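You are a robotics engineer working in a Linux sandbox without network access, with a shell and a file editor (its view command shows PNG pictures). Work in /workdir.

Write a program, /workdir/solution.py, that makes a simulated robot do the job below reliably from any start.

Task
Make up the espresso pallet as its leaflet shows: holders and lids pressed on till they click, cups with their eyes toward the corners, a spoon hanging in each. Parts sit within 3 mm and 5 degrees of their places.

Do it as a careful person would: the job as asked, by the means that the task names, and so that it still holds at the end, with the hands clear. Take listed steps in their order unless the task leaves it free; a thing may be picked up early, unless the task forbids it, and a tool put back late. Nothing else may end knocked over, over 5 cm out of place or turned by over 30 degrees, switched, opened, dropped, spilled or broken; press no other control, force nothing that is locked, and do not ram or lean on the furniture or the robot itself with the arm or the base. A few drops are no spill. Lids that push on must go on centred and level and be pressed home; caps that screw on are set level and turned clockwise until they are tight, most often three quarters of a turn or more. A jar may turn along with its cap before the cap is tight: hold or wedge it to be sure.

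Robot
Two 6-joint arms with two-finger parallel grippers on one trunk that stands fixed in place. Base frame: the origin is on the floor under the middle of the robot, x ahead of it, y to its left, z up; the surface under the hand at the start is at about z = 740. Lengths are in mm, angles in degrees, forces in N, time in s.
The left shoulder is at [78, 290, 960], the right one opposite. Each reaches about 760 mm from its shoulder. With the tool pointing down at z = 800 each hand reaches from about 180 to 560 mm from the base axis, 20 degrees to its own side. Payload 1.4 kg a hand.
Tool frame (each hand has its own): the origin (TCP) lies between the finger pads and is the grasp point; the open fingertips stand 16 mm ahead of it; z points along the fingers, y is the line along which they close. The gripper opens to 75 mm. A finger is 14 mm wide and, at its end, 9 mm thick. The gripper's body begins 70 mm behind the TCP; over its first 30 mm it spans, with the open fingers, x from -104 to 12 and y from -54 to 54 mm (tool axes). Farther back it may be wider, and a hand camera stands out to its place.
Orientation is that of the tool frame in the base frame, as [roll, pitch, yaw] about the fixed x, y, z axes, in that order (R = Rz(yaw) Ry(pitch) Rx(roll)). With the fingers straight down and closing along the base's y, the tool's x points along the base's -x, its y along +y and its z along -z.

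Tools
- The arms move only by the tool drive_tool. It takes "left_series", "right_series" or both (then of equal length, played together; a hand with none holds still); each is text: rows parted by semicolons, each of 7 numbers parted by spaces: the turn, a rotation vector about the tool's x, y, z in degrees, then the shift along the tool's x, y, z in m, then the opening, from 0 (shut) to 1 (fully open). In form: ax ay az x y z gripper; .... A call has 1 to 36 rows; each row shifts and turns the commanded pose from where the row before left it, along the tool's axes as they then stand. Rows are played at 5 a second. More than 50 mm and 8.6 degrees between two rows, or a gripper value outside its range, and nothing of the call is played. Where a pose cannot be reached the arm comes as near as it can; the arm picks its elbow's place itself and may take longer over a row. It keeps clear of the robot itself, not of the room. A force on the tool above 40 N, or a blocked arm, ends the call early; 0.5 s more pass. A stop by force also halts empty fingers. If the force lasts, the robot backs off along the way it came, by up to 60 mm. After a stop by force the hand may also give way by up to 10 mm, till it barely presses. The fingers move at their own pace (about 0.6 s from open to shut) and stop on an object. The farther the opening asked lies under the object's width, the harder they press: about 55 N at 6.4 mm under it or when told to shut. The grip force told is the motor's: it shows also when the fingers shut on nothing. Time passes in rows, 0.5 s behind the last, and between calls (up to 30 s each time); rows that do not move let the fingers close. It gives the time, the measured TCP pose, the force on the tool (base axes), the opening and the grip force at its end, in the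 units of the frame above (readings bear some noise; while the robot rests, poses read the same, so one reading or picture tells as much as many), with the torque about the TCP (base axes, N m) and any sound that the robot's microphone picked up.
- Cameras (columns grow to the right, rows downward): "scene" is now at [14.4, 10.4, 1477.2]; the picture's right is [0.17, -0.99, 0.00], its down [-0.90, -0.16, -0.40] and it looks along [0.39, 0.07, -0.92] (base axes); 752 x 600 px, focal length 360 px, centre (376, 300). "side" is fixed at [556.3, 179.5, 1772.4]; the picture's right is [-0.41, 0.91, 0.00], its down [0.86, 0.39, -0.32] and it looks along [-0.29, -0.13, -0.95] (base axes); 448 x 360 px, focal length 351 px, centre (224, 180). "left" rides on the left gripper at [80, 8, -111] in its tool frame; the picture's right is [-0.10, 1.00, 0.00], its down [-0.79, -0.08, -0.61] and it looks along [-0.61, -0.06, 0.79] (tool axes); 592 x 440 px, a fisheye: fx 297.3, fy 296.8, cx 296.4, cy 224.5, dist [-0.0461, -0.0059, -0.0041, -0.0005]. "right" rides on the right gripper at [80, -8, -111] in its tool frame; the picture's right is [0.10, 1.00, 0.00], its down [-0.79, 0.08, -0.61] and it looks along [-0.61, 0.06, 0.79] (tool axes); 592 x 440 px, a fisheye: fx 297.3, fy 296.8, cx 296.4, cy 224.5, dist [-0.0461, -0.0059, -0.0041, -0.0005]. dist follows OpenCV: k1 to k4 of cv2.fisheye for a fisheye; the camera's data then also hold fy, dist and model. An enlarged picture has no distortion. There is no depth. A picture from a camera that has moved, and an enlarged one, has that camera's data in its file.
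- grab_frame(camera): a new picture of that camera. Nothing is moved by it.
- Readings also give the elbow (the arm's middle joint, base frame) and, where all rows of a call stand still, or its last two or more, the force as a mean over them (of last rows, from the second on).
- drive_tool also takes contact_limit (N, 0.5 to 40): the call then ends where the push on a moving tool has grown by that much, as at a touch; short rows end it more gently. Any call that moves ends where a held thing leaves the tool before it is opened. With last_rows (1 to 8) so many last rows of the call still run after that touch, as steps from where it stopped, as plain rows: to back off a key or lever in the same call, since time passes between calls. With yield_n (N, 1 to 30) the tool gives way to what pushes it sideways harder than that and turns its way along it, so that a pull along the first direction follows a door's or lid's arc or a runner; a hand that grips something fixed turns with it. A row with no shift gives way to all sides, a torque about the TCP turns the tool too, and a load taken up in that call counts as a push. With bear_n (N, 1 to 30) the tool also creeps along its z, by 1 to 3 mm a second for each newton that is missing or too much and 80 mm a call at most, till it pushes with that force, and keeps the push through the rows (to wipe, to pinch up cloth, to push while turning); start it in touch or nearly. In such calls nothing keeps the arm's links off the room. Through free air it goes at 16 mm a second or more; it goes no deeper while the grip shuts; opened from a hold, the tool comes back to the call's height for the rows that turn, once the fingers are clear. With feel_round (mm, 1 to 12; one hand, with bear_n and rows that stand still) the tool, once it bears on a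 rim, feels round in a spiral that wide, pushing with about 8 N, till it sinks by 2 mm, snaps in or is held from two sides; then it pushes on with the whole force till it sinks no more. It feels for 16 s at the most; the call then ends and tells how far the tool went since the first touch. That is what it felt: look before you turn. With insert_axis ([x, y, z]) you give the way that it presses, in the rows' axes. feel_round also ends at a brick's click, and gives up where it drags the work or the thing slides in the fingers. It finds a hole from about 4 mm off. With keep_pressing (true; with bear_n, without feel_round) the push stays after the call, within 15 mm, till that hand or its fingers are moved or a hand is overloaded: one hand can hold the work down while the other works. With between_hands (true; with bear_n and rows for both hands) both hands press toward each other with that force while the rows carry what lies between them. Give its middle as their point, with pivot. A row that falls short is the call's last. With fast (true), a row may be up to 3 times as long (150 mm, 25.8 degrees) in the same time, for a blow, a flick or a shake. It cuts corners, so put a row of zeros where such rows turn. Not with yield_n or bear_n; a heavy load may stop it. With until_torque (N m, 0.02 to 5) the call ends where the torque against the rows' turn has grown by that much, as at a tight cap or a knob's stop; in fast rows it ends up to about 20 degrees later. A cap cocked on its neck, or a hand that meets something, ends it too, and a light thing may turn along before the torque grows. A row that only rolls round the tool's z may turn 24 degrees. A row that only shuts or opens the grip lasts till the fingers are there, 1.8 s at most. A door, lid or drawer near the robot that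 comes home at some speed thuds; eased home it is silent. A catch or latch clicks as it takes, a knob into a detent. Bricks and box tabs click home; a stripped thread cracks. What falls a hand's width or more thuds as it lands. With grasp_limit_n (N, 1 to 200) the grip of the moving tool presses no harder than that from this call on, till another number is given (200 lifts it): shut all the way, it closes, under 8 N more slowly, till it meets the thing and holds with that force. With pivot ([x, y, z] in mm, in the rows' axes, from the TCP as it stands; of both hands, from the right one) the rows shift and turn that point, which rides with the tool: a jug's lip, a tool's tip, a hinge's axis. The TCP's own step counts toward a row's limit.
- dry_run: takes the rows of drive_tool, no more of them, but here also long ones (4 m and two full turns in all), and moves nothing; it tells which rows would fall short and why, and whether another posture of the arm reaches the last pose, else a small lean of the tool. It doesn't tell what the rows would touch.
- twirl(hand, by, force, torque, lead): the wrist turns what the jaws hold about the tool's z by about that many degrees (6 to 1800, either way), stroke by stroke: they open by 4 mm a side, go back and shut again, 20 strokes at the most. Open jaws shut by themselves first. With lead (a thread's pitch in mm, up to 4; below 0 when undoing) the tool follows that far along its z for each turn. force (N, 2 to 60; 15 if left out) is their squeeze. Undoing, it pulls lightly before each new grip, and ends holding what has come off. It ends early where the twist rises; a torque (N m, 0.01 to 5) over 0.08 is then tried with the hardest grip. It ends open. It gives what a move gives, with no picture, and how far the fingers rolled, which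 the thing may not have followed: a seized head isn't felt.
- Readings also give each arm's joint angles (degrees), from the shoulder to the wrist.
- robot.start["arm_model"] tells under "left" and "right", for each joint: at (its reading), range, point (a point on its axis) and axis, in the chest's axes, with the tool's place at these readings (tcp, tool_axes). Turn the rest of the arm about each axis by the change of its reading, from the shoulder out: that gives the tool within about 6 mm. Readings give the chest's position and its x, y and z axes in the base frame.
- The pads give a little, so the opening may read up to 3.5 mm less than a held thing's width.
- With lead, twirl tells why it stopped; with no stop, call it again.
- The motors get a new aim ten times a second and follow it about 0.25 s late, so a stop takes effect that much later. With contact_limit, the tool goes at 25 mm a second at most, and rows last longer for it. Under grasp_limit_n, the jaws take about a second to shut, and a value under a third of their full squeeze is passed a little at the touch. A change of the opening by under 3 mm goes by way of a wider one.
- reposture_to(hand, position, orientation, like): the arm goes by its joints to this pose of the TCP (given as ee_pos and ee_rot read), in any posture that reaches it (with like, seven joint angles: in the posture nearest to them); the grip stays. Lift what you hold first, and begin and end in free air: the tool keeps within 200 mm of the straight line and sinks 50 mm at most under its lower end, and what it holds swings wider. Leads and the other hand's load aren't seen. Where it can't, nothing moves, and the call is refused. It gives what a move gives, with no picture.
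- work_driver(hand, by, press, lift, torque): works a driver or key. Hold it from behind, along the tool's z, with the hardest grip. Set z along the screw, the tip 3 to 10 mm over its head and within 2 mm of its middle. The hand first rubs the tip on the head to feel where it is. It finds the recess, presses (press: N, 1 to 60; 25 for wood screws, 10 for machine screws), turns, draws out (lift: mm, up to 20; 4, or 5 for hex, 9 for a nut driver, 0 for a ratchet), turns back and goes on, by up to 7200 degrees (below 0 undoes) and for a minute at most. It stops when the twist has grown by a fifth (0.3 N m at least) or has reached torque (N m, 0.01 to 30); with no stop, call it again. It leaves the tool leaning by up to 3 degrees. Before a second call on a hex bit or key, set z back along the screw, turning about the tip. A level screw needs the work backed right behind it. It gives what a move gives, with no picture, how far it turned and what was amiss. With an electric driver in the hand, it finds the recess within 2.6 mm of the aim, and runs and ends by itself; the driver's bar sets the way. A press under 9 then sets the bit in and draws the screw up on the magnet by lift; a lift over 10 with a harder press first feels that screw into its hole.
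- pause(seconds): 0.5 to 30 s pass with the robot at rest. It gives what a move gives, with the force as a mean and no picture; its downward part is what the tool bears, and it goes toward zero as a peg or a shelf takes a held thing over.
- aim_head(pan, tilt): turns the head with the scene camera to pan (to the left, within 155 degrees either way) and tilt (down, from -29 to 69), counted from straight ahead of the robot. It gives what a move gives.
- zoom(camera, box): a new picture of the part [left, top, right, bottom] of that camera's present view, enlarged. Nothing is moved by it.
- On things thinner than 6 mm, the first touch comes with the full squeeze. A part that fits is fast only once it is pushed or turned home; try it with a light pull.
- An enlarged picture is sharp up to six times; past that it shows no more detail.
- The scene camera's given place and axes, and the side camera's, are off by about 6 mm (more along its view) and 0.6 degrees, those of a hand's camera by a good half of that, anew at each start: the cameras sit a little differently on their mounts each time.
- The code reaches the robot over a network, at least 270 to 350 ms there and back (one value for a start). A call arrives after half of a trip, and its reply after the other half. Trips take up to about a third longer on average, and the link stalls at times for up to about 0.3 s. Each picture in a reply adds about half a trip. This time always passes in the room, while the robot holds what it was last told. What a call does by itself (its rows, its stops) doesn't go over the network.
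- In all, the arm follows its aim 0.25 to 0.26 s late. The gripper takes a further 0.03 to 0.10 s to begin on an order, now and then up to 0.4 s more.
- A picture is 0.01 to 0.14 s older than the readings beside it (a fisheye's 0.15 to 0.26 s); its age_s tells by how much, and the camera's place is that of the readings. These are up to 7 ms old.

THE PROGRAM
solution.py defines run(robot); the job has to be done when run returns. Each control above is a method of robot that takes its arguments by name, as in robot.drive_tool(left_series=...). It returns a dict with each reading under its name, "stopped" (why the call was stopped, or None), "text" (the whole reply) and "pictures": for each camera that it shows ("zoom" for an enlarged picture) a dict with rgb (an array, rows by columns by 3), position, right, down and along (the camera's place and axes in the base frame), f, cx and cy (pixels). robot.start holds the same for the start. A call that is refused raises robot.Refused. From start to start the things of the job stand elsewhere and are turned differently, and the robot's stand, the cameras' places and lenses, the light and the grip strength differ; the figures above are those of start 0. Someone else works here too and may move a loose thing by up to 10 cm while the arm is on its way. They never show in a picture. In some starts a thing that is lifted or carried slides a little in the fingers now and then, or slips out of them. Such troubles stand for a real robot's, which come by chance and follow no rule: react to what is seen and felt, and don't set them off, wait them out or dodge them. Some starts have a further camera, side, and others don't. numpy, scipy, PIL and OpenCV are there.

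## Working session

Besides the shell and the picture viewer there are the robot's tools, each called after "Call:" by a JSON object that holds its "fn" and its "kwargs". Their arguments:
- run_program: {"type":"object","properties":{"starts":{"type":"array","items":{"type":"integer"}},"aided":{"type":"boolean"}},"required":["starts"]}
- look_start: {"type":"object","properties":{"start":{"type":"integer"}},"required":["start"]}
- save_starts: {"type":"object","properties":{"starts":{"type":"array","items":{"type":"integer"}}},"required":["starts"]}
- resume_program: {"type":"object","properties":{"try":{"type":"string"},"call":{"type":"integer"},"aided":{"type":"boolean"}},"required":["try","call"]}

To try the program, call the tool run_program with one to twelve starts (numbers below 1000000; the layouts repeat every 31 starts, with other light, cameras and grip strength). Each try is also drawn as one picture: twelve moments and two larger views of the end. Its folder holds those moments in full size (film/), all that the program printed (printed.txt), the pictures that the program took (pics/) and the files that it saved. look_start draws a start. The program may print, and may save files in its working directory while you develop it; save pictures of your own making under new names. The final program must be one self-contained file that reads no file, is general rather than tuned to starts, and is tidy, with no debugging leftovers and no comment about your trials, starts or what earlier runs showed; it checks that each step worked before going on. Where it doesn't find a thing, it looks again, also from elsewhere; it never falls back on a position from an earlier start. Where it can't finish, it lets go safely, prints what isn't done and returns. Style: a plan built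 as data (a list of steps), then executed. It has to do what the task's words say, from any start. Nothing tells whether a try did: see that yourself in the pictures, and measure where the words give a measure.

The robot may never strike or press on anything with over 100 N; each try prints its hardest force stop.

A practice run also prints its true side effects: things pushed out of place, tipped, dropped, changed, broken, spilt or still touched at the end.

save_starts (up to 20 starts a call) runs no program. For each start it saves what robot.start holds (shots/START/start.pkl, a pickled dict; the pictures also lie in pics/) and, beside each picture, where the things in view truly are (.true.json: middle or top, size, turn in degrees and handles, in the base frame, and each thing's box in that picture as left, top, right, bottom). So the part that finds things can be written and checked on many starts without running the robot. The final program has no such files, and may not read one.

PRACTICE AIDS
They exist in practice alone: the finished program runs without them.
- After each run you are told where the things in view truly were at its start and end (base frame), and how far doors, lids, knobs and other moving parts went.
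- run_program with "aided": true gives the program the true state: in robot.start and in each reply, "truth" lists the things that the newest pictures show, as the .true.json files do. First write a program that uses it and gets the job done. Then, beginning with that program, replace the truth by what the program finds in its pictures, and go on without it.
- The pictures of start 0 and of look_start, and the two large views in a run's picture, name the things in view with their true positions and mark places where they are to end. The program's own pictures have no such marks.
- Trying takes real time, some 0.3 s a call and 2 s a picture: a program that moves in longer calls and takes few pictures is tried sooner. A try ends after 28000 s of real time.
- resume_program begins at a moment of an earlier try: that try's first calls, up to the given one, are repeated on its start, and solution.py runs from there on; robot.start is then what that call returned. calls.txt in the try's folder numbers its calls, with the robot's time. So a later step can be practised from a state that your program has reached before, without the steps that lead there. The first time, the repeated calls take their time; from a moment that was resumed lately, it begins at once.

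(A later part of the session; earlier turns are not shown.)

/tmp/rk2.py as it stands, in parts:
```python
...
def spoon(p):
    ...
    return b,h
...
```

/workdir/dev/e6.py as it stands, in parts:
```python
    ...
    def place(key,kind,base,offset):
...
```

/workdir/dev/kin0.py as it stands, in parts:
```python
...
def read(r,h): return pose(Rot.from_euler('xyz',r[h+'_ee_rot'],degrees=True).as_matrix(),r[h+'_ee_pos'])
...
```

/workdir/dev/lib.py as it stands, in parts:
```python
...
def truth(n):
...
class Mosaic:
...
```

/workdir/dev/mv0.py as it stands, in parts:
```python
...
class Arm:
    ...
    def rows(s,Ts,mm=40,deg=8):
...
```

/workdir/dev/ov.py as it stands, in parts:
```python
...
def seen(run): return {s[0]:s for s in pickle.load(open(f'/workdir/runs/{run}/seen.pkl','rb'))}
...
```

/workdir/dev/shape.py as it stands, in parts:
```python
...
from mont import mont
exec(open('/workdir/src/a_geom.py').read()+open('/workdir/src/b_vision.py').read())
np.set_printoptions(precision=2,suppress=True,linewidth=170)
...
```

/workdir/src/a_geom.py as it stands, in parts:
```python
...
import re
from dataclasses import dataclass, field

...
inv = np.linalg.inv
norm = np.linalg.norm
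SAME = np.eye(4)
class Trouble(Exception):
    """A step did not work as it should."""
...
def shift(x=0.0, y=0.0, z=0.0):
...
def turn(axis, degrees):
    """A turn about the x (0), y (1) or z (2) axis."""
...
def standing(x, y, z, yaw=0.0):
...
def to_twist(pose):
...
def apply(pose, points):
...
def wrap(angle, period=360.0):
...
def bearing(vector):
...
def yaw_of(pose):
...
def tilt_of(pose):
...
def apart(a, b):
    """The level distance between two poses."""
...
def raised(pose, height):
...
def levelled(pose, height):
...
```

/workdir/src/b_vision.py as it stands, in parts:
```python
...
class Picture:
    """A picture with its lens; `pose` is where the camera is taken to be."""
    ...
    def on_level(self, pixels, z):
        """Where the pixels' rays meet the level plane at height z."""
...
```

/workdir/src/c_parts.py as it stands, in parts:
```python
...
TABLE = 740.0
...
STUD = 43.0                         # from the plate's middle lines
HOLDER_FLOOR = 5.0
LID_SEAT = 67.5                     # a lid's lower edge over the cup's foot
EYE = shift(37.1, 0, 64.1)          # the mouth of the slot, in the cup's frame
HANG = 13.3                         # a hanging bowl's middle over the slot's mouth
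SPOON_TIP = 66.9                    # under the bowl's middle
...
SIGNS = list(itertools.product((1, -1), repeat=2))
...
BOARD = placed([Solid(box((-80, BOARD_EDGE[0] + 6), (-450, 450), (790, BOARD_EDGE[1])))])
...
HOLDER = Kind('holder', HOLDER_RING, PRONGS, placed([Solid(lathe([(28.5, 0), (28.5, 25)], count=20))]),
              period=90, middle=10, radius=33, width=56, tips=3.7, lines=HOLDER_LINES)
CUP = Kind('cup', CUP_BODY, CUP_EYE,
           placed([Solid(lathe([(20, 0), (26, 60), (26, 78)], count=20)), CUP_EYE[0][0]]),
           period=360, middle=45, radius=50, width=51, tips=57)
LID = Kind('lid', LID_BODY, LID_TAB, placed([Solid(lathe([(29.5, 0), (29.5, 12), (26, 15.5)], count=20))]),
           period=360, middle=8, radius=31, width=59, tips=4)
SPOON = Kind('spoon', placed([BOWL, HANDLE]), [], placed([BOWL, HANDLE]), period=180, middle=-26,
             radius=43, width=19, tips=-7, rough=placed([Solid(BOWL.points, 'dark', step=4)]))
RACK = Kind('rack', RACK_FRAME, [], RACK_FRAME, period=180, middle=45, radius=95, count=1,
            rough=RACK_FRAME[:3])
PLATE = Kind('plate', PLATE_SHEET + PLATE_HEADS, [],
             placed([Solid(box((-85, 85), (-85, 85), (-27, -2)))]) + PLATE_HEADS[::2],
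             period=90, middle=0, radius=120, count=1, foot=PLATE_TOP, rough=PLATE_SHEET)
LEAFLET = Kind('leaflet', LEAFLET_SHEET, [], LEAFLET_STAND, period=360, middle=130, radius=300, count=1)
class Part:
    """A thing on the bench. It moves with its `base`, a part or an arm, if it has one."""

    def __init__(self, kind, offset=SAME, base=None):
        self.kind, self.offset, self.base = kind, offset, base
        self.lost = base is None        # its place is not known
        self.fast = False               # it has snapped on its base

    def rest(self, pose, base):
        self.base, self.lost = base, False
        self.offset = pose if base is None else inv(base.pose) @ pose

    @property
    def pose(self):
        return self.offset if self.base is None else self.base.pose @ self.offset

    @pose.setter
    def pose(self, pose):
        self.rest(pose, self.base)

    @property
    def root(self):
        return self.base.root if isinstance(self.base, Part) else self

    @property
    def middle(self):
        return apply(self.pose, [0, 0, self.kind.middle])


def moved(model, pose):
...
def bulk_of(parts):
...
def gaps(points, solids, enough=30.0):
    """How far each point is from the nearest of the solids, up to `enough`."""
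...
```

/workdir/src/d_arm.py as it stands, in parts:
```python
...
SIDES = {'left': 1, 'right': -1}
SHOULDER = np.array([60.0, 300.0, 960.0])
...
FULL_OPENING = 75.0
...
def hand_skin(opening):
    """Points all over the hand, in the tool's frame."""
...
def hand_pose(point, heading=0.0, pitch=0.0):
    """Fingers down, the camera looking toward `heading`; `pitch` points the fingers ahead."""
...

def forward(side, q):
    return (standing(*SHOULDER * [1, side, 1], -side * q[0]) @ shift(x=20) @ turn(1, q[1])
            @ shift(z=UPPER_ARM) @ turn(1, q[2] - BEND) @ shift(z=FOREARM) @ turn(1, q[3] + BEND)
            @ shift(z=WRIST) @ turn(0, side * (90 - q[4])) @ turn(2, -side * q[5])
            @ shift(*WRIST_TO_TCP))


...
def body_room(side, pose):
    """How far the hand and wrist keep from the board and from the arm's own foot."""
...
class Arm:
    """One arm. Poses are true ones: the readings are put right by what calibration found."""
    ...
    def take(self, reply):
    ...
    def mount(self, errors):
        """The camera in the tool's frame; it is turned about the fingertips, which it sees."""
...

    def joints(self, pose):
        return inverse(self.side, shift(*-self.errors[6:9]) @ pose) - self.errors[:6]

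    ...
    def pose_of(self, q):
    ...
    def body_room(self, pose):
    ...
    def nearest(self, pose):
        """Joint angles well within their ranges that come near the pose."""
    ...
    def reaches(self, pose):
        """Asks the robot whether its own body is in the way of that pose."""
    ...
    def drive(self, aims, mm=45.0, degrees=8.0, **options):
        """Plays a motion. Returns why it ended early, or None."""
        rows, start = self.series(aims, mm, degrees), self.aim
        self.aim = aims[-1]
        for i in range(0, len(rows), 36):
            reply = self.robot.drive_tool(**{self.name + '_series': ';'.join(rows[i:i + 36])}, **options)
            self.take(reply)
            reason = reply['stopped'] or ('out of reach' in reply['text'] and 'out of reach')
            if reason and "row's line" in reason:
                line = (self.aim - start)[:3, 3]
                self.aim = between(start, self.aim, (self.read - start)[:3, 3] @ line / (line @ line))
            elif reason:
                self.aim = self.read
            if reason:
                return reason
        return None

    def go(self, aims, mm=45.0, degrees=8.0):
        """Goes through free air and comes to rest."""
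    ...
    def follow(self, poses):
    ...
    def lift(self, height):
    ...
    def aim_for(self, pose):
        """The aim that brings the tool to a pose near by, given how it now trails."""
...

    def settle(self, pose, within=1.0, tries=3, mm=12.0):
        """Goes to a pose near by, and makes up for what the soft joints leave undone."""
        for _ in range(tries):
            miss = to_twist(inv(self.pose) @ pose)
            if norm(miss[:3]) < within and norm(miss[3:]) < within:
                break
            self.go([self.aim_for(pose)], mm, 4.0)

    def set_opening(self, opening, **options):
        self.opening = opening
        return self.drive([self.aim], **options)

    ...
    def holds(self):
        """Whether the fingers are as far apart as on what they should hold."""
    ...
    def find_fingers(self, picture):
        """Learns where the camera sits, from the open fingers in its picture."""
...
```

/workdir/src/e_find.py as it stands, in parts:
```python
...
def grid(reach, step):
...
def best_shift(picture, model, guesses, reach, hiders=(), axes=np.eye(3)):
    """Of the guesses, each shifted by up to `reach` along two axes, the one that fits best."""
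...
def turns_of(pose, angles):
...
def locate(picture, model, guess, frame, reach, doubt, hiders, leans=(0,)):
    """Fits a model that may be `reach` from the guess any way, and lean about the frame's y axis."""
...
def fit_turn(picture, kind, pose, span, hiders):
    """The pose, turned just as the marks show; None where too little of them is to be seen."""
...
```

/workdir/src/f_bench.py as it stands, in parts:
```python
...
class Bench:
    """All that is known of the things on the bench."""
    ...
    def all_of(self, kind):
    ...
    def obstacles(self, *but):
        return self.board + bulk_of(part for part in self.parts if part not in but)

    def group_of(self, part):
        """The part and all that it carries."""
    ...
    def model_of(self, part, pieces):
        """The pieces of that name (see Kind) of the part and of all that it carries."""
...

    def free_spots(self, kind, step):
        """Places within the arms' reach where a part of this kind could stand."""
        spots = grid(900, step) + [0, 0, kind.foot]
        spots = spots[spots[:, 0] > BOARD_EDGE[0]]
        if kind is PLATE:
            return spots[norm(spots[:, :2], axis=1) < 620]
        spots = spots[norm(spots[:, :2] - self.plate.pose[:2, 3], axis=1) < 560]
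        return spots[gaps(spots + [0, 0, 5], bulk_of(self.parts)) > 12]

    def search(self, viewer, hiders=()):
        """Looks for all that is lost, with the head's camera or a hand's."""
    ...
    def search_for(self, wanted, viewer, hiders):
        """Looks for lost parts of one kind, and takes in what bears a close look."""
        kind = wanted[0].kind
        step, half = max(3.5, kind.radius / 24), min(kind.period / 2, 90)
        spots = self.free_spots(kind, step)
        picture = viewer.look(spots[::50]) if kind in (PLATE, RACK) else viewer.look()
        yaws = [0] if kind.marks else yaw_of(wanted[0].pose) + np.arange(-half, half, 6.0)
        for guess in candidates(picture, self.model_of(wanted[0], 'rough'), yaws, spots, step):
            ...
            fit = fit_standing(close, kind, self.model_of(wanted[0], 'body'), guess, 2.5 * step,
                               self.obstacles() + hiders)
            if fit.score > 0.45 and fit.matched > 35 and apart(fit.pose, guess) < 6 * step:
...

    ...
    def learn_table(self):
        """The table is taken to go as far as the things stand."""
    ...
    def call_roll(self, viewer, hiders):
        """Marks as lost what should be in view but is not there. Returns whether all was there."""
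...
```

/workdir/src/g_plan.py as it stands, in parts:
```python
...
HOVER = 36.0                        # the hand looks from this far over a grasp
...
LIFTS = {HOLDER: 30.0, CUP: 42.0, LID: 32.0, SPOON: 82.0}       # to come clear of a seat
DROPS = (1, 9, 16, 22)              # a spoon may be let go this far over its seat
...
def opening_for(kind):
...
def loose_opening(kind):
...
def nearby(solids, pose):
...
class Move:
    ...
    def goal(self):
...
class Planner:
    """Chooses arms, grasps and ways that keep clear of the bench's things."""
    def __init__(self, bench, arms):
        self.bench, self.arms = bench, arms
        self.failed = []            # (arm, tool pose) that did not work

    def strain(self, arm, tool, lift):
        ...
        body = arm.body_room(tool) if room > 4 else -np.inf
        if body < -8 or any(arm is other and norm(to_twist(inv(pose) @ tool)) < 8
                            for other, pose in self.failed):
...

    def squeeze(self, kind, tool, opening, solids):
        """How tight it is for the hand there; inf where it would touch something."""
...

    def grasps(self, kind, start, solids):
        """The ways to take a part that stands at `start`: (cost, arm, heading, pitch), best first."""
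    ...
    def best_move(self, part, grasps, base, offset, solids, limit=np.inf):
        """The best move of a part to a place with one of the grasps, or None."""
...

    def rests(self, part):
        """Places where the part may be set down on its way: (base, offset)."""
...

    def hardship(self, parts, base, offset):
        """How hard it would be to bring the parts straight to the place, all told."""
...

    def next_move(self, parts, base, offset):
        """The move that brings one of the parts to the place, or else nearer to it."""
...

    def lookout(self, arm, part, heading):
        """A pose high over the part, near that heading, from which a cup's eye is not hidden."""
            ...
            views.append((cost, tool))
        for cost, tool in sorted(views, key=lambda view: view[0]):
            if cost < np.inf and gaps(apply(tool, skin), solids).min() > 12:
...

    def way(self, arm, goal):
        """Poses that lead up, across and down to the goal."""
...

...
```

```bash
cd /workdir && python3 - <<'E'
s=open('src/f_bench.py').read()
s=s.replace("return self.board + bulk_of(part for part in self.parts if part not in but)","return self.board + bulk_of(part for part in self.things if part not in but)")
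s=s.replace("                               self.obstacles() + hiders)","                               self.board + bulk_of(self.parts) + hiders)")
s=s.replace('''    def free_spots(''','''    def level(self):
        """Stands the things on the table again: a tilt or height seen last was the arm's own."""
        for part in self.loose:
            part.pose = levelled(part.pose, part.kind.foot)

    def free_spots(''')
open('src/f_bench.py','w').write(s)

s=open('src/g_plan.py').read()
s=s.replace("        self.failed = []            # (arm, tool pose) that did not work","        self.shunned = []           # (arm, tool pose, cost) where something did not work")
a=s.index("        if body < -8 or any("); b=s.index("    def squeeze(")
s=s[:a]+'''        if body < -8:
            return np.inf
        return 20 / room + max(0, 20 - body) / 8 + sum(
            cost for other, pose, cost in self.shunned if other is arm and norm(to_twist(inv(pose) @ tool)) < 12)

'''+s[b:]
a=s.index("    def hardship("); b=s.index("    def next_move(")
s=s[:a]+'''    def hardship(self, parts, goal, solids):
        """How hard it would be to bring the parts straight to the goal, all told."""
        moves = [self.best_move(part, self.grasps(part.kind, part.pose, solids), None, goal, solids)
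                 for part in parts]
        return sum(move.cost if move else 100 for move in moves)

'''+s[b:]
s=s.replace('''        return self.offset if self.base is None else self.base.pose @ self.offset

''','''        return self.offset if self.base is None else self.base.pose @ self.offset

    def tools(self):
        """Where the tool is to take the part, and where it is to leave it."""
        return self.part.pose @ self.grasp, raised(self.goal, self.drop) @ self.grasp

''')
open('src/g_plan.py','w').write(s)

s=open('src/d_arm.py').read()
s=s.replace('''            reply = self.robot.drive_tool(**{self.name + '_series': ';'.join(rows[i:i + 36])}, **options)
''','''            try:
                reply = self.robot.drive_tool(**{self.name + '_series': ';'.join(rows[i:i + 36])}, **options)
            except self.robot.Refused as refusal:
                self.aim = self.read
                raise Trouble(f'a motion was refused: {refusal}') from refusal
''')
a=s.index("    def settle("); b=s.index("    def set_opening(")
s=s[:a]+'''    def settle(self, pose, within=1.0, tries=3, point=SAME):
        """Goes to a pose near by, and makes up for what the soft joints leave undone at `point`."""
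        for _ in range(tries):
            miss = to_twist(inv(self.pose @ point) @ pose @ point)
            if norm(miss[:3]) < within and norm(miss[3:]) < max(0.8, within):
                break
            self.go([self.aim_for(pose)], 12, 4)

    def wait(self):
        self.take(self.robot.pause(seconds=0.5))

'''+s[b:]
s=s.replace('''    def joints(self, pose):''','''    @property
    def heading(self):
        return heading_of(self.pose)

    def joints(self, pose):''')
s=s.replace('''def forward(side, q):''','''def heading_of(tool):
    return bearing(tool[:3, 1]) - 90


def forward(side, q):''')
open('src/d_arm.py','w').write(s.rstrip('\n')+'\n\n\n')
E
cat > src/h_work.py <<'E'
# ---------------------------------------------------------------- seeing from close by

class Eyes:
    """Finds parts, standing or held, with a hand's camera."""

    def __init__(self, bench):
        self.bench = bench

    def take_bearings(self, arm, picture):
        """Finds where the camera is among the things, and so how far the arm's readings are off."""
        eye = picture.pose[:3, 3]
        near = [part for part in self.bench.parts if part.kind in (PLATE, HOLDER, CUP, LID)
                and norm(part.middle - eye) < 420]
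        if not near:
            return
        frame = shift(*picture.on_level(picture.centre - [0, 120], TABLE))
        model = [piece for part in near for piece in moved(part.kind.body, inv(frame) @ part.pose)]
        hiders = arm.hiders() + self.bench.board
        pose = best_shift(picture, model, turns_of(frame, (0, -3, 3, -6, 6)),
                          48 if len(arm.views) < 2 else 24, hiders)
        for reach in (14, 6):
            fit = picture.fit(model, pose, (15, 15, 15, 4, 4, 4), hiders, reach)
            pose = fit.pose
        if fit.score > 0.5 and fit.matched > 100:
            arm.calibrate(frame @ inv(pose) @ picture.pose)

    def sight(self, arm, part, reach, focus=None, afresh=False):
        """Finds a part anew, and before it what it stands on. Returns whether it was seen.

        With `afresh` it is not taken for granted that the part sits as it should.
        """
        kind, focus = part.kind, part.middle if focus is None else focus
        if part.base is None:
            size, tilt = (80, 1.5) if kind in (PLATE, RACK) else (kind.radius + reach + 4, 0.7)
            part.lost = not self.refit(arm, part, arm.look(focus, size), shift(*focus), reach,
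                                       (5, 5, 5, tilt, tilt, 2), afresh)
            if part.lost:
                raise Trouble(f'the {kind.name} is not where it was')
            return True
        self.sight(arm, part.base, reach, focus)
        picture, give = arm.look(part.middle, kind.radius + 8), 2.0 if afresh else 0.2
        if kind is SPOON:
            return self.refit(arm, part, picture, part.pose @ shift(z=-HANG), 3,
                              (1, 1, give, 1.5, 4, 2), afresh, leans=(0, -6, 6))
        return self.refit(arm, part, picture, shift(*part.middle), 4, (2, 2, give, give, give, 2), afresh)

    def refit(self, arm, part, picture, frame, reach, doubt, afresh, leans=(0,)):
        """Fits the part, with all that it carries, to the picture. Returns whether it is there."""
        kind, bench = part.kind, self.bench
        hiders = arm.hiders() + bench.obstacles(*bench.group_of(part))
        doubt = (*doubt[:5], 0.01) if kind.marks else doubt
        fit = locate(picture, bench.model_of(part, 'body'), part.pose, frame, reach, doubt, hiders, leans)
        if fit.score < 0.5 or fit.matched < 20:
            return False
        pose = self.turned(picture, kind, fit.pose, arm.hiders() + bench.obstacles(part), afresh)
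        part.pose = picture.fit(bench.model_of(part, 'whole'), pose, np.minimum(doubt, 2), hiders, 1.5,
                                frame).pose
        return True

    @staticmethod
    def turned(picture, kind, pose, hiders, afresh):
        """The pose, turned as the part's marks show, if they do."""
        for span in (12, kind.period / 2)[:1 + afresh] if kind.marks else ():
            found = fit_turn(picture, kind, pose, span, hiders)
            if found is not None:
                return found
        return pose

    def sight_load(self, arm, give=0.3):
        """Finds how the part lies in the fingers; `give` is how far off that may be, if it has not slid."""
        part, kind = arm.load, arm.load.kind
        if not arm.holds():
            raise Trouble(f'the {kind.name} has left the fingers')
        picture = arm.look(part.middle, kind.radius + 12)
        hiders = arm.hiders() + self.bench.obstacles(part)
        frame = standing(*apply(arm.pose, [0, 0, 10]), arm.heading)
        steady, free = give * np.array([1, 0.5, 1, 0.4, 1, 0.01]), (4, 1, 4, 2, 5, 0.01)
        fit = picture.fit(kind.body, part.pose, steady, hiders, 2.5, frame)
        other = locate(picture, kind.body, part.pose, frame, 10, free, hiders, range(-24, 25, 8))
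        slid = other.score > fit.score + 0.06
        fit = other if slid else fit
        if fit.score < 0.45 or fit.matched < 20:
            raise Trouble(f'the {kind.name} does not lie in the fingers as it should')
        pose = self.turned(picture, kind, fit.pose, hiders, slid and kind is not CUP)
        part.pose = picture.fit(kind.whole, pose, np.minimum(free if slid else steady, 2), hiders, 1.5,
                                frame).pose


# ---------------------------------------------------------------- picking up and setting down

CLEAR = {HOLDER: 9.0, CUP: 24.0, LID: 15.0, SPOON: 57.5}        # just over its seat's highest point
NUDGES = ((0, 0), (0, 0), (-1.8, 0), (1.8, 0), (0, 2.5), (0, -2.5), (-3.5, 0), (3.5, 0))
PRESS = 28.0                        # N, the most for a snap


class Hands:
    """Moves the arms, and the parts with them."""

    def __init__(self, robot, bench):
        self.bench, self.eyes = bench, Eyes(bench)
        self.arms = [Arm(robot, name) for name in SIDES]
        self.planner = Planner(bench, self.arms)
        self.way_back = None        # the move that returns the held part to where it was

    def park(self, arm):
        aside = hand_pose((260, 470 * arm.side, 1000), 20 * arm.side)
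        if apart(arm.pose, aside) > 40:
            arm.follow(self.planner.way(arm, aside))

    def travel(self, arm, goal):
        for other in self.arms:
            if other is not arm:
                self.park(other)
        arm.follow(self.planner.way(arm, goal))

    def limbs(self):
        return [piece for arm in self.arms for piece in arm.limbs()]

    def calibrate(self, arm):
        """Looks at the bench from several sides to learn how far the arm's readings are off."""
        bench = self.bench
        middle = bench.plate.pose[:3, 3]
        own = np.mean([part.middle for part in bench.parts if part.kind in (HOLDER, CUP, LID)
                       and (part.middle[1] - middle[1]) * arm.side > 0] or [middle], 0)
        shifts = []
        for point, swing, pitch, height in ((middle, 0, 5, 930), (middle, 70, 5, 900), (own, 60, 10, 920),
                                            (own, 0, 30, 930), (own, -65, 0, 900), (middle, -70, -5, 900)):
            heading = bearing(point - SHOULDER * [1, arm.side, 1]) + swing
            view = hand_pose((max(point[0], 320), point[1], height), heading, pitch)
            self.travel(arm, arm.pose_of(arm.nearest(view)))
            picture = arm.look()
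            found, score = arm.find_fingers(picture)
            if score > 0.5:
                shifts.append(found)
                arm.mount_shift = np.median(shifts, 0)
            picture.pose = arm.pose @ arm.mount(arm.errors)
            self.eyes.take_bearings(arm, picture)
        if len(arm.views) < 3:
            raise Trouble(f'the {arm.name} camera does not show the bench as it should')

    def pick(self, move):
        arm, part, kind = move.arm, move.part, move.part.kind
        arm.opening = opening_for(kind)
        self.travel(arm, raised(part.pose @ move.grasp, HOVER))
        for reach, height, within in ((12, 12, 1.5), (4, 0, 0.8)):
            self.eyes.sight(arm, part, reach)
            tool = part.pose @ move.grasp
            arm.settle(raised(tool, arm.pose[2, 3] - tool[2, 3]), 2)
            arm.settle(raised(tool, height), within)
        seat = part.offset if part.base is None else levelled(part.offset, part.offset[2, 3])
        self.way_back = replace(move, base=part.base, offset=seat, drop=DROPS[0] * (kind is SPOON))
        arm.set_opening(0)
        if not -5 < arm.width - kind.width < 3:
            raise Trouble(f'the fingers missed the {kind.name}')
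        part.rest(part.pose, arm)
        part.offset = shift(y=-part.offset[1, 3]) @ part.offset
        arm.load = part
        if kind is SPOON:
            arm.settle(self.way_back.goal @ inv(part.offset), 2)
        arm.lift(LIFTS[kind])
        self.eyes.sight_load(arm, 3)

    def line_up(self, move, nudge):
        """Brings the held part just over its place, by sight."""
        arm, part, kind = move.arm, move.part, move.part.kind
        foot, within = (shift(z=-SPOON_TIP), 0.6) if kind is SPOON else (SAME, 0.9)
        for look in range(5):
            self.eyes.sight(arm, move.base, 4 if look else 14, move.goal[:3, 3])
            self.eyes.sight_load(arm)
            over = move.goal @ shift(*nudge, CLEAR[kind])
            miss = to_twist(inv(over @ foot) @ part.pose @ foot)
            if norm(miss[:2]) < within and abs(miss[2]) < 3 and norm(miss[3:]) < 1.3:
                return
            tool = over @ inv(part.offset)
            self.check_room(move)
            arm.settle(raised(tool, max(0, miss[2])), 2)
            arm.settle(raised(tool, 2 * (miss[2] > 8)), 0.7 * within, point=part.offset @ foot)

    def check_room(self, move):
        """Makes sure that the hand can still go down with the part, as that now lies in it."""
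        arm, part = move.arm, move.part
        tool = raised(move.goal, move.drop) @ inv(part.offset)
        points = apply(tool, hand_skin(loose_opening(part.kind)))
        if arm.room(tool) < 0.5 or gaps(points, nearby(self.bench.obstacles(part), tool)).min() < -1.5:
            raise Trouble(f'the hand has no room with the {part.kind.name} lying so in it')

    def lower(self, move, depth):
        """Lowers the part till it touches. Returns how far it then is over its place."""
        arm, part = move.arm, move.part
        arm.drive([raised(arm.aim, move.goal[2, 3] - depth - part.pose[2, 3])], 3, contact_limit=7)
        if not arm.holds():
            raise Trouble(f'the {part.kind.name} has left the fingers')
        return part.pose[2, 3] - move.goal[2, 3]

    def press(self, arm):
        """Presses down till the part snaps, and eases off again. Returns whether it did."""
        depth = 0
        while 'snap' not in arm.heard and arm.push < PRESS and depth < 16:
            arm.drive([raised(arm.aim, -2)])
            depth += 2
        if depth > 2:
            arm.drive([raised(arm.aim, 0.8 * (depth - 2))], 2)
        return 'snap' in arm.heard

    def seat(self, move):
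        """Takes the part down into its place. Returns whether it went home."""
        arm, part, kind = move.arm, move.part, move.part.kind
        arm.heard = ''
        if kind is CUP:
            return self.lower(move, 5) < 5
        if kind is not SPOON:
            return self.lower(move, 5) < 8.5 and self.press(arm)
        if self.lower(move, -move.drop) > max(move.drop + 6, 25):
            return False
        self.eyes.sight_load(arm)
        held = inv(move.goal @ shift(z=-HANG)) @ part.pose
        return norm(held[:2, 3] - held[:2, 2] * held[2, 3]) < 5.5

    def set_down(self, move):
        arm, part, kind = move.arm, move.part, move.part.kind
        self.travel(arm, raised(move.goal, LIFTS[kind]) @ inv(part.offset))
        if move.base is None:
            self.eyes.sight_load(arm)
            arm.settle(raised(move.goal, 20) @ inv(part.offset), 1.5)
            self.lower(move, 15)
            return self.let_go(arm, levelled(part.pose, TABLE), None)
        for nudge in NUDGES if kind is SPOON else [(0, 0)] * 3:
            self.line_up(move, nudge)
            if self.seat(move):
                self.let_go(arm, move.goal, move.base)
                part.fast = arm.heard.rfind('snap') > arm.heard.rfind('pop')
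                return None
            arm.lift(move.goal[2, 3] + CLEAR[kind] + 9 - part.pose[2, 3])
        raise Trouble(f'the {kind.name} does not go home')

    def let_go(self, arm, pose, base):
        part, arm.load = arm.load, None
        arm.set_opening(loose_opening(part.kind))
        part.rest(pose, base)
        arm.lift(HOVER)

    def lay_down(self, arm):
        """Leaves whatever the hand holds on a free place of the table, however it lies in the fingers."""
        part = arm.load
        lowest = apply(arm.pose, np.r_[hand_skin(arm.width), apply(part.offset, part.kind.skin)])[:, 2].min()
        tools = [shift(*spot - [*part.middle[:2], lowest - 30]) @ arm.pose for spot in self.planner.clearings(part)]
        self.travel(arm, max(tools, key=arm.room, default=arm.pose))
        arm.drive([raised(arm.aim, -50)], 3, contact_limit=7)
        self.let_go(arm, levelled(part.pose, TABLE), None)
        part.lost = True

    def empty(self, arm):
        """Gets the hand free and clear, whatever it was about."""
        arm.wait()
        part = arm.load
        if arm.holds():
            try:
                self.set_down(self.way_back)
            except Trouble:
                arm.wait()
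        if arm.holds():
            self.lay_down(arm)
        elif arm.load:
            arm.load = None
            part.rest(levelled(part.pose, TABLE), None)
            part.lost = True
        if arm.opening == 0:
            arm.set_opening(min(FULL_OPENING, arm.width + 10))
        self.park(arm)


E
python3 - <<'E'
s=open('/workdir/src/g_plan.py').read()
a=s.index("    def rests("); b=s.index("    def hardship(")
s=s[:a]+'''    def clearings(self, part):
        """Free places on the table, within easy reach."""
        bench = self.bench
        spots = grid(700, 25) + [0, 0, TABLE]
        spots = spots[(spots @ bench.table[:, :3].T + bench.table[:, 3]).max(1) < 0]
        room = gaps(spots + [0, 0, 12], bench.obstacles(part), 85.0)
        reach = np.hypot(spots[:, 0] - SHOULDER[0], abs(spots[:, 1]) - SHOULDER[1])
        awkward = abs(reach - 370) / 4 + abs(spots[:, 1]) / 20 - room
        chosen = []
        for i in np.argsort(awkward):
            if room[i] > part.kind.radius + 14 and spots[i, 0] > 260 and len(chosen) < 6 \\
                    and all(norm(spots[i] - other) > 60 for other in chosen):
                chosen.append(spots[i])
        return chosen

    def rests(self, part):
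        """Places where the part may be set down on its way: (base, offset)."""
        if part.kind is SPOON:
            taken = [spoon.base for spoon in self.bench.all_of(SPOON)]
            return [(cup, EYE @ shift(z=HANG)) for cup in self.bench.all_of(CUP) if cup not in taken]
        return [(None, standing(*spot, yaw)) for spot in self.clearings(part)
                for yaw in np.arange(0, part.kind.period, 30)]

'''+s[b:]
open('/workdir/src/g_plan.py','w').write(s)
s=open('/workdir/src/a_geom.py').read().replace("import dataclass, field","import dataclass, field, replace"); open('/workdir/src/a_geom.py','w').write(s)
E
cat > src/i_run.py <<'E'
# ---------------------------------------------------------------- the job

SEATS = {HOLDER: turn(2, 45), CUP: shift(z=HOLDER_FLOOR),       # in a corner's frame
         LID: shift(z=LID_SEAT), SPOON: EYE @ shift(z=HANG)}    # in the cup's
LIMITS = {HOLDER: (3, 3, 5, 5), CUP: (3, 2.5, 2.5, 3.5), LID: (3, 3, 5, 5),
          SPOON: (4.5, 4, 30, 12)}                              # aside, up, turned, tilted
TRIES = 9


@dataclass
class Step:
    """See to it that this corner of the plate has its part of this kind, sitting as it should."""
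    kind: Kind
    corner: np.ndarray              # at the stud, x toward the corner; in the plate's frame
    where: str
    fault: str = 'is not in place'

    def __str__(self):
        return f'the {self.kind.name} at the {self.where} corner'


def make_plan(bench, planner):
    """The leaflet's steps, corner by corner, and a last check of each corner.

    The eye that is easiest to reach gets its spoon last, so that the others may pass through it.
    """
    plate = bench.plate.pose
    corners = sorted((standing(i * STUD, j * STUD, 0, bearing([i, j])) for i, j in SIGNS),
                     key=lambda corner: (plate @ corner)[0, 3])
    names = ('first', 'second', 'third', 'fourth')
    plan = [Step(kind, corner, name) for kind in SEATS for corner, name in zip(corners, names)]
    built = bench.board + bulk_of(part for part in bench.parts if part.kind not in SEATS)
    for corner in corners:
        built += moved(CUP.bulk + moved(LID.bulk, SEATS[LID]), plate @ corner @ SEATS[CUP])
    spoons = sorted(plan[-4:], key=lambda step: -planner.hardship(
        bench.all_of(SPOON), plate @ step.corner @ SEATS[CUP] @ SEATS[SPOON], built))
    return plan[:-4] + spoons + spoons[::-1]


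class Job:
    """Carries out the steps, and copes with what goes wrong in them."""

    def __init__(self, robot):
        self.bench = Bench(robot)
        self.hands = Hands(robot, self.bench)
        self.arms, self.eyes, self.planner = self.hands.arms, self.hands.eyes, self.hands.planner

    def prepare(self):
        """Finds the things, and learns how far the arms' readings are off."""
        bench = self.bench
        for arm in self.arms:
            self.hands.park(arm)
        bench.search(bench.head)
        if bench.plate.lost:
            self.find_lost()
        for arm in self.arms:
            self.hands.calibrate(arm)
        bench.board = moved(BOARD, shift(*np.mean([arm.errors[6:9] for arm in self.arms], 0)))
        bench.learn_table()
        self.find_lost()

    def find_lost(self):
        """Looks for what is lost: with the head, and then with each hand from several places."""
        bench = self.bench
        for (x, y), arm in itertools.product(((0, 0), (330, 40), (330, 260), (470, 40), (450, 300), (260, 170)),
                                             self.arms):
            if any(part.lost for part in bench.things if part.kind is not LEAFLET):
                if x:
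                    self.hands.travel(arm, arm.pose_of(arm.nearest(hand_pose((x, y * arm.side, 970)))))
                    bench.search(arm, arm.hiders())
                bench.search(bench.head, self.hands.limbs())
        if bench.plate.lost:
            raise Trouble('the plate is not to be seen')

    def recover(self):
        """Frees the hands, and finds what has fallen or been moved."""
        for arm in sorted(self.arms, key=lambda a: a.load is None):
            self.hands.empty(arm)
        self.bench.level()
        self.bench.call_roll(self.bench.head, self.hands.limbs())
        self.find_lost()

    def part_at(self, kind, corner):
        plate = self.bench.plate
        return next((part for part in self.bench.all_of(kind)
                     if part.root is plate and apart(part.pose, plate.pose @ corner) < 50), None)

    def place_for(self, step):
        """What the step's part is to sit on, and where on that."""
        if step.kind in (HOLDER, CUP):
            return self.bench.plate, step.corner @ SEATS[step.kind]
        cup = self.part_at(CUP, step.corner)
        if cup is None:
            raise Trouble('its cup is not in place')
        return cup, SEATS[step.kind]

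    def look_over(self, part, aside=0):
        """Brings the nearer hand that can go there high over the part. Returns its arm."""
        for arm in sorted(self.arms, key=lambda a: apart(a.pose, part.pose)):
            view = self.planner.lookout(arm, part, arm.heading + aside)
            if view is not None:
                self.hands.travel(arm, view)
                return arm
        raise Trouble(f'no hand can look over the {part.kind.name}')

    def inspect(self, part, seat):
        """Looks at a part in its place. Returns what is wrong with it, or None."""
        kind = part.kind
        if not any(self.eyes.sight(self.look_over(part, aside), part, 14, afresh=True)
                   for aside in (0, 90, -90)) and not part.fast:
            part.rest(levelled(part.pose, TABLE), None)
            part.lost = True
            raise Trouble(f'the {kind.name} is not in its place')
        miss = inv(seat) @ part.offset
        misses = (norm(miss[:2, 3]), abs(miss[2, 3]), abs(wrap(yaw_of(miss), kind.period)), tilt_of(miss))
        if kind in (HOLDER, LID) and not part.fast:
            return 'has not clicked'
        fault = next((f'is {word} by {value:.1f} {measure}' for word, measure, value, limit in zip(
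            ('aside', 'too high or low', 'turned', 'tilted'), ('mm', 'mm', 'degrees', 'degrees'),
            misses, LIMITS[kind]) if value > limit), None)
        if part.fast:
            part.offset = seat @ turn(2, yaw_of(miss))
        elif kind is CUP and not fault:
            part.offset = seat @ levelled(miss, 0)
        return fault

    def choose(self, parts, base, seat):
        """The best next move that the robot's own body is not in the way of."""
        for _ in range(12):
            move = self.planner.next_move(parts, base, seat) if parts else None
            blocked = [(move.arm, tool, np.inf) for tool in (move.tools() if move else ())
                       if move.arm.body_room(tool) < 25 and not move.arm.reaches(tool)]
            if not blocked:
                return move
            self.planner.shunned += blocked
        return None

    def bring(self, step, wary):
        """Makes the next move toward the step's end. If `wary`, first checks that all is where it was."""
        bench, kind, (base, seat) = self.bench, step.kind, self.place_for(step)
        there = self.part_at(kind, step.corner)
        free = [part for part in bench.all_of(kind) if not part.wanted]
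        move = self.choose([there] if there else free, base, seat)
        if move is None and kind is SPOON:
            move = self.choose(bench.all_of(kind), base, seat)
        if move is None:
            raise Trouble(f'no {kind.name} can be brought there')
        arm, part, tools = move.arm, move.part, move.tools()
        view = self.planner.lookout(arm, part, heading_of(tools[0]))
        try:
            if view is not None:
                arm.opening = opening_for(kind)
                self.hands.travel(arm, view)
                if wary and not (bench.call_roll(arm, arm.hiders())
                                 and bench.call_roll(bench.head, self.hands.limbs())):
                    raise Trouble('something has been moved')
                before = part.pose
                self.eyes.sight(arm, part, 14, afresh=part.base is None)
                if abs(yaw_of(inv(before) @ part.pose)) > 8:
                    return
            part.wanted = False
            self.hands.pick(move)
            self.hands.set_down(move)
        except Trouble:
            self.planner.shunned.append((arm, tools[arm.load is not None], 2.5))
            raise

    def carry_out(self, step):
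        troubled = False
        for attempt in range(TRIES):
            try:
                if troubled:
                    self.recover()
                troubled = False
                self.bench.level()
                part = self.part_at(step.kind, step.corner)
                step.fault = self.inspect(part, self.place_for(step)[1]) if part else 'is not in place'
                if part and (part.fast or not step.fault):
                    part.wanted = True
                    return
                self.bench.level()
                self.bring(step, wary=attempt < 3)
            except Trouble as trouble:
                print(f'Trouble with {step}: {trouble}.')
                troubled = True
        raise Trouble(f'{step} could not be done')

    def finish(self):
        """Lets go of whatever is held, and takes the hands away."""
        for arm in sorted(self.arms, key=lambda a: a.load is None):
            try:
                self.hands.empty(arm)
            except Trouble as trouble:
                print(f'The {arm.name} arm could not be taken away: {trouble}.')


def run(robot):
    job, plan = Job(robot), []
    try:
        job.prepare()
        plan = make_plan(job.bench, job.planner)
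        for step in plan:
            job.carry_out(step)
    except Trouble as trouble:
        print(f'Stopped: {trouble}.')
    job.finish()
    faults = dict.fromkeys(f'{step} {step.fault}' for step in plan if step.fault) if plan else ['all of it']
    print('Not done: ' + '; '.join(faults) + '.' if faults else 'The pallet is made up.')
E
python3 - <<'E'
s=open('/workdir/src/c_parts.py').read()
s=s.replace("        self.fast = False               # it has snapped on its base\n","        self.fast = False               # it has snapped on its base\n        self.wanted = False             # it is where it belongs\n")
open('/workdir/src/c_parts.py','w').write(s)
s=open('/workdir/src/g_plan.py').read()
a=s.index("        for cost, tool in sorted(views"); b=s.index("    def way(")
s=s[:a]+'''        return next((tool for cost, tool in sorted(views, key=lambda view: view[0])
                     if cost < np.inf and gaps(apply(tool, skin), solids).min() > 12), None)

'''+s[b:]
open('/workdir/src/g_plan.py','w').write(s)
E
cat > dev/hooks.py <<'E'
# ---- development hooks
import pickle,time,os,traceback,builtins
np.set_printoptions(precision=1,suppress=True,linewidth=250)
LOGF=open('log.txt','w'); CALL=[0]; LAST={}; TRUTH=[[]]
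def log(*a): builtins.print(f"[{CALL[0]}]",*[re.sub(r'\[ +','[',re.sub(r' +',' ',str(x))) for x in a],file=LOGF,flush=True)
def print(*a): log('!!',*a); builtins.print(f'[{CALL[0]}]',*[str(x)[:170] for x in a])
class Spy:
    def __init__(s,r): s.r=r; s.start=r.start; s.Refused=r.Refused
    def __getattr__(s,n):
        f=getattr(s.r,n)
        def g(**k):
            r=f(**k); CALL[0]+=1
            if 't' in r: LAST.update(r)
            if 'truth' in r and r.get('pictures'): TRUTH[0]=r['truth']
            odd=[l[:130] for l in r['text'].split('\n') if not re.match(r'(t|left_\w+( \w+)?|right_\w+( \w+)?|chest \w+|head pan, tilt):|\w+ joints allow|stopped in',l)]
            opts={a:b for a,b in k.items() if 'series' not in a}
            h='left' if 'left_series' in k else 'right'
            if n=='drive_tool' and (odd or opts or r['stopped'] or abs(r[h+'_ft_force'][2])>6):
                log('  drive',opts or '','F',r[h+'_ft_force'],'z',r[h+'_ee_pos'][2],'w',r[h+'_grip_width'],re.sub(r'\(\w+ hand\): ','',(r['stopped'] or '')[11:160]).split('changed by as much')[0],odd or '')
            elif 'heard' in r['text']: log('  heard',n,re.findall('heard.*',r['text']))
            if n=='dry_run': log('  dry',r['text'][:90])
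            return r
        return g
FITS=[]
_fit=Picture.fit
def _f(s,model,guess,*a,**k):
    f=_fit(s,model,guess,*a,**k); FITS.append(f); return f
Picture.fit=_f
def rel(a,b):
    t=to_twist(b@inv(a)); t[:3]=b[:3,3]-a[:3,3]; return t
def wrap_method(cls,name,fmt,nf=3):
    f=getattr(cls,name)
    def g(s,*a,**k):
        n=len(FITS); pre=fmt(s,a,k,None,True); r='EXC'
        try: r=f(s,*a,**k)
        finally:
            t=fmt(s,a,k,r,pre)
            if t: log(name,t,' '.join(f'{x.score:.2f}/{x.matched}' for x in FITS[n:][-nf:]) if nf else '')
        return r
    setattr(cls,name,g)
SEEN=[]
def _snap(s,arm,name,pre,post):
    SEEN.append((CALL[0],arm.name,name,arm.pose,arm.width,arm.mount(arm.errors),pre,post.copy(),[(p.kind.name,p.pose.copy()) for p in s.bench.parts],TRUTH[0]))
def _sight(s,a,k,r,pre):
    if pre is True: return a[1].pose.copy()
    _snap(s,a[0],a[1].kind.name,pre,a[1].pose)
    return f'{a[1].kind.name} {r} {a[1].pose[:3,3]} y{yaw_of(a[1].pose):.1f} t{tilt_of(a[1].pose):.1f} d{rel(pre,a[1].pose)[[0,1,2,5]]}'
wrap_method(Eyes,'refit',_sight)
def _load(s,a,k,r,pre):
    L=a[0].load
    if pre is True: return L.pose.copy(),L.offset.copy()
    _snap(s,a[0],'load '+L.kind.name,pre[0],L.pose)
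    d=rel(pre[1],L.offset)
    return f'{L.kind.name} {r or ""} w{a[0].width} t{tilt_of(L.pose):.1f} d{d}'+(' SLID' if norm(d[:3])>2.5 or norm(d[3:])>3.5 else '')
wrap_method(Eyes,'sight_load',_load,4)
wrap_method(Hands,'calibrate',lambda s,a,k,r,pre: 0 if pre is True else f'{len(a[0].views)} e {a[0].errors} m {a[0].mount_shift}',0)
wrap_method(Arm,'settle',lambda s,a,k,r,pre: CALL[0] if pre is True else norm(rel(a[0],s.pose)[:3])>(a[1] if len(a)>1 else 1) and f'n{CALL[0]-pre} miss {rel(a[0],s.pose)}',0)
def _foot(m): return shift(z=-SPOON_TIP) if m.part.kind is SPOON else SAME
wrap_method(Hands,'lower',lambda s,a,k,r,pre: 0 if pre is True else f'{to_twist(inv(a[0].goal@_foot(a[0]))@a[0].part.pose@_foot(a[0]))}',0)
wrap_method(Hands,'line_up',lambda s,a,k,r,pre: CALL[0] if pre is True else f'n{CALL[0]-pre} {a[1]} {to_twist(inv(a[0].goal@_foot(a[0]))@a[0].part.pose@_foot(a[0]))}',0)
wrap_method(Job,'choose',lambda s,a,k,r,pre: 0 if pre is True else (f'==== {r.arm.name} {r.part.kind.name} {r.part.pose[:2,3]} h{r.heading} p{r.pitch} -> {r.goal[:3,3]} base {r.base and r.base.kind.name} drop {r.drop} cost {r.cost:.1f} t{LAST.get("t")} cpu{time.process_time():.0f}' if r and r!='EXC' else '==== None'),0)
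wrap_method(Bench,'call_roll',lambda s,a,k,r,pre: 0 if pre is True else r is not True and f'{type(a[0]).__name__} lost {[(p.kind.name,p.pose[:2,3].round()) for p in s.things if p.lost]}')
wrap_method(Bench,'search_for',lambda s,a,k,r,pre: list(a[0]) if pre is True else f'{type(a[1]).__name__} {pre[0].kind.name} {[(p.pose[:2,3].round(),round(yaw_of(p.pose))) if not p.lost else None for p in pre]}'.replace('array',''),0)
def _insp(s,a,k,r,pre):
    if pre is True: return 0
    p=a[0]; return f'>>>> {p.kind.name} {r} {to_twist(inv(a[1])@p.offset)} fast {p.fast} truth '+str([(t['centre'],t['yaw'],t['tilt']) for t in TRUTH[0] if t['name'].endswith(p.kind.name) and norm(np.array(t['centre'][:2])-p.pose[:2,3])<40])
wrap_method(Job,'inspect',_insp,0)
def dump(): pickle.dump(SEEN,open('seen.pkl','wb'))
KINDS={k.name:k for k in (HOLDER,CUP,LID,SPOON,RACK,PLATE,LEAFLET)}
class _P(pickle.Pickler):
    def persistent_id(s,o):
        if isinstance(o,Kind): return ('kind',o.name)
        if isinstance(o,Spy): return ('robot',0)
        if isinstance(o,type) and globals().get(o.__name__) is o: return ('class',o.__name__)
def save(J):
    with open(f'ck{CALL[0]}.pkl','wb') as f:
        for x in [a.lens for a in J.arms]+[J.bench.head.lens]: x.image=x.image[:2,:2]; x.grains={}; x.blanked=False
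        _P(f).dump(J)
def load(path,robot):
    class U(pickle.Unpickler):
        def persistent_load(s,p): return KINDS[p[1]] if p[0]=='kind' else robot if p[0]=='robot' else globals()[p[1]]
    CALL[0]=int(re.findall(r'ck(\d+)',path)[0])
    return U(open(path,'rb')).load()
_carry=Job.carry_out; _plan=make_plan; _run=run; _Job=Job; _finish=Job.finish
def _c(s,step):
    save(s); log('#### checkpoint',s.index,step); _carry(s,step); s.index+=1
Job.carry_out=_c
def make_plan(bench,planner):
    J=JOB[0]
    if not hasattr(J,'plan'): J.plan=_plan(bench,planner); J.index=0
    return J.plan[J.index:]
JOB=[]
def _fin(s):
    _finish(s); s.bench.head.look(s.bench.plate.middle+[0,0,50],130); log('END t',LAST.get('t'),'cpu',time.process_time())
Job.finish=_fin
def _init(s,robot,_i=Job.__init__):
    JOB.append(s)
    if CK: s.__dict__.update(load(CK,robot).__dict__); s.prepare=None; del s.prepare; Job.prepare=lambda s:None
    else: _i(s,robot)
Job.__init__=_init
def run(robot):
    try: _run(Spy(robot))
    except Exception: print(traceback.format_exc()[-160:]); log(traceback.format_exc()[-900:])
    dump()
CK=os.path.exists('/workdir/dev/CK') and open('/workdir/dev/CK').read().strip()
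E
cat > dev/t_plan.py <<'E'
exec(open('/workdir/dev/lib.py').read())
for n in map(int,sys.argv[1:]):
    F=Mosaic(n); J=Job(F); B=J.bench; Pn=J.planner; L=pickle.load(open(f'/workdir/mosaic/{n}.pkl','rb'))
    t=[t for t in truth(n) if 'plate' in t['name']][0]['centre']; d=shift(*(np.array(t[:2])-L[0][1][:2,3]))
    for nm,p in L:
        if nm!='spoon': next(q for q in B.things if q.lost and q.kind.name==nm).rest(d@p,None)
    B.learn_table()
    for a in J.arms: a.read=hand_pose((260,470*a.side,1000),20*a.side); a.reaches=lambda t:True
    t0=time.process_time(); plan=make_plan(B,Pn); out=f'{n}'; last=None
    for st in plan[:16]:
        kind=st.kind
        if kind is not last: out+=f' {time.process_time()-t0:.0f}s\n  {kind.name}:'; t0=time.process_time(); last=kind
        for _ in range(3):
            base,off=J.place_for(st); m=J.choose([p for p in B.all_of(kind) if not p.wanted],base,off)
            if not m: out+=' NONE'; break
            a=m.arm; out+=f' {a.name[0]}{m.heading}/{m.pitch}'+(f'/{m.drop}' if m.drop else '')+f'({m.cost:.0f})'
            try:
                a.opening=a.width=opening_for(kind); T=raised(m.part.pose@m.grasp,HOVER); v=Pn.lookout(a,m.part,heading_of(T))
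                if v is None: out+='!V'
                else: Pn.way(a,v); a.read=v
                Pn.way(a,T); a.read=raised(m.part.pose@m.grasp,LIFTS[kind]); m.part.rest(raised(m.part.pose,LIFTS[kind]),a); a.load=m.part; a.opening=a.width=kind.width
                T=raised(m.goal,LIFTS[kind])@m.grasp; Pn.way(a,T); a.read=T; J.hands.check_room(m)
            except Trouble as e: out+='!'+str(e)[:12]
            a.load=None; m.part.rest(m.goal,m.base)
            v=Pn.lookout(a,m.part,a.heading)
            if v is None: out+='!v'
            if J.part_at(kind,st.corner): m.part.wanted=True; out+=';'; break
    print(out,f'{time.process_time()-t0:.0f}s')
E
python3 dev/t_plan.py 0 2 4 5 8 10 > /tmp/a.txt 2>&1 & python3 dev/t_plan.py 1 3 6 7 9 11 2>&1 | tail -40; wait; tail -40 /tmp/a.txt
```

```text
1 0s
  holder: r330/8(3); l285/8(3); l225/8(3); r30/38(6); 3s
  cup: l150/8(2); l195/8(2); l135/-8(6); l210/8(3); 2s
  lid: l165/16(4); l210/16(4); l345/24(4); l105/38(5) l195/0(4); 4s
  spoon: r0/16/1(5) l0/24/9(7); l0/52/9(9); r0/45/16(8); r0/16/1(5); 1s
3 0s
  holder: l315/8(3); r345/8(2); l300/16(3); l15/-8(4); 3s
  cup: l180/8(2); l150/8(2); l225/0(3); l15/8(5); 2s
  lid: l135/8(3); l135/8(3); l255/8(3); l45/8(3); 3s
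  spoon: l0/38/9(7); r0/38/9(7); r0/38/9(7); r0/24/16(6); 1s
6 0s
  holder: l300/8(2); l15/0(3); r330/0(3); l90/0(3); 3s
  cup: l150/8(2); l150/8(2); l15/8(6); l210/8(3); 2s
  lid: l30/8(3); l195/16(3); l75/24(4); l30/45(7) l315/8(3); 4s
  spoon: l0/38/9(7); l0/45/9(8); r0/45/16(7); r0/24/16(6); 2s
7 0s
  holder: r345/8(2); l210/0(3); r45/8(3); l255/0(3); 3s
  cup: l180/0(2); l150/0(2); l0/8(5); l210/0(2); 2s
  lid: l45/8(3); l210/0(3); l45/8(3); l240/8(3); 3s
  spoon: l0/38/9(7); r0/38/9(7); r0/38/9(7); r0/16/1(6); 1s
9 0s
  holder: r345/8(2); l60/0(3); l240/8(3); r345/16(3); 3s
  cup: l150/8(2); l150/8(2); l0/8(5); l210/0(2); 2s
  lid: l30/8(3); l135/8(3); l45/8(3); l315/8(3); 3s
  spoon: r0/31/9(7); l0/31/9(6); r0/31/9(6); r0/16/1(5); 1s
11 0s
  holder: l255/8(3); r30/8(3); l270/24(4); r300/16(4); 3s
  cup: l180/8(2); l150/8(3); l330/8(6); l15/16(6); 2s
  lid: l240/8(3); l0/38(7); l330/31(4); r90/45(6); 2s
  spoon: r0/24/16(6) l180/8/16(6); r0/31/16(6) l180/24/9(7); r0/45/16(8); r0/31/16(6); 2s
0 0s
  holder: l0/-16(4); r75/-16(4); r45/8(2); r330/-16(4); 3s
  cup: l195/-8(4); l150/0(3); l165/0(4); l345/0(6); 3s
  lid: l225/0(3); l105/8(3); l225/8(3); l45/8(3); 3s
  spoon: r0/16/22(12); r0/8/22(9); r0/16/1(5); r0/16/1(6); 1s
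2 0s
  holder: l300/8(3); r60/24(4); r30/24(4); l330/24(4); 3s
  cup: l150/8(2); l210/8(2); l15/8(6); l210/8(3); 2s
  lid: l60/16(3); l270/16(4); l90/38(6); l210/24(5); 3s
  spoon: l0/45/16(9); l0/52/9(10); r0/45/16(8); r0/31/16(7); 1s
4 0s
  holder: l315/8(2); l315/8(3); l270/24(4); r45/31(4); 2s
  cup: l210/8(2); l150/8(2); l210/8(3); l135/-8(5); 2s
  lid: l180/16(3); l45/16(4); l255/16(4); l30/24(5); 3s
  spoon: l0/45/16(8); r0/38/9(7) l0/16/1(6); l0/52/9(9); r0/45/9(7); 1s
5 0s
  holder: r0/8(2); l285/0(3); r255/0(3); r60/-8(4); 3s
  cup: l165/8(3); l210/16(3); r165/45(5); l30/38(8); 1s
  lid: r240/8(3); r300/31(4); r30/45(11); NONE 2s
  spoon: r0/38/9(7); r0/38/1(6); r0/8/16(6); r0/8/16(6); 1s
8 0s
  holder: l240/8(3); r45/8(2); r45/24(4); r30/0(3); 3s
  cup: l165/8(2); l150/8(3); l210/8(3); l15/8(6); 2s
  lid: l135/0(3); l60/8(4); r15/31(5); l165/24(4) r195/0(4); 4s
  spoon: l0/38/9(7); l0/45/9(8); r0/38/9(7); r0/16/1(5); 1s
10 0s
  holder: r45/8(2); r30/8(3); r30/8(3); r330/24(4); 2s
  cup: l150/8(2); l195/8(2); l15/8(6); l345/8(6); 2s
  lid: r90/0(3); l255/24(4); l90/24(5); l255/38(5); 3s
  spoon: r0/38/9(7) l0/16/1(7); r0/38/9(8); r0/45/16(7); r0/45/9(8); 2s
```

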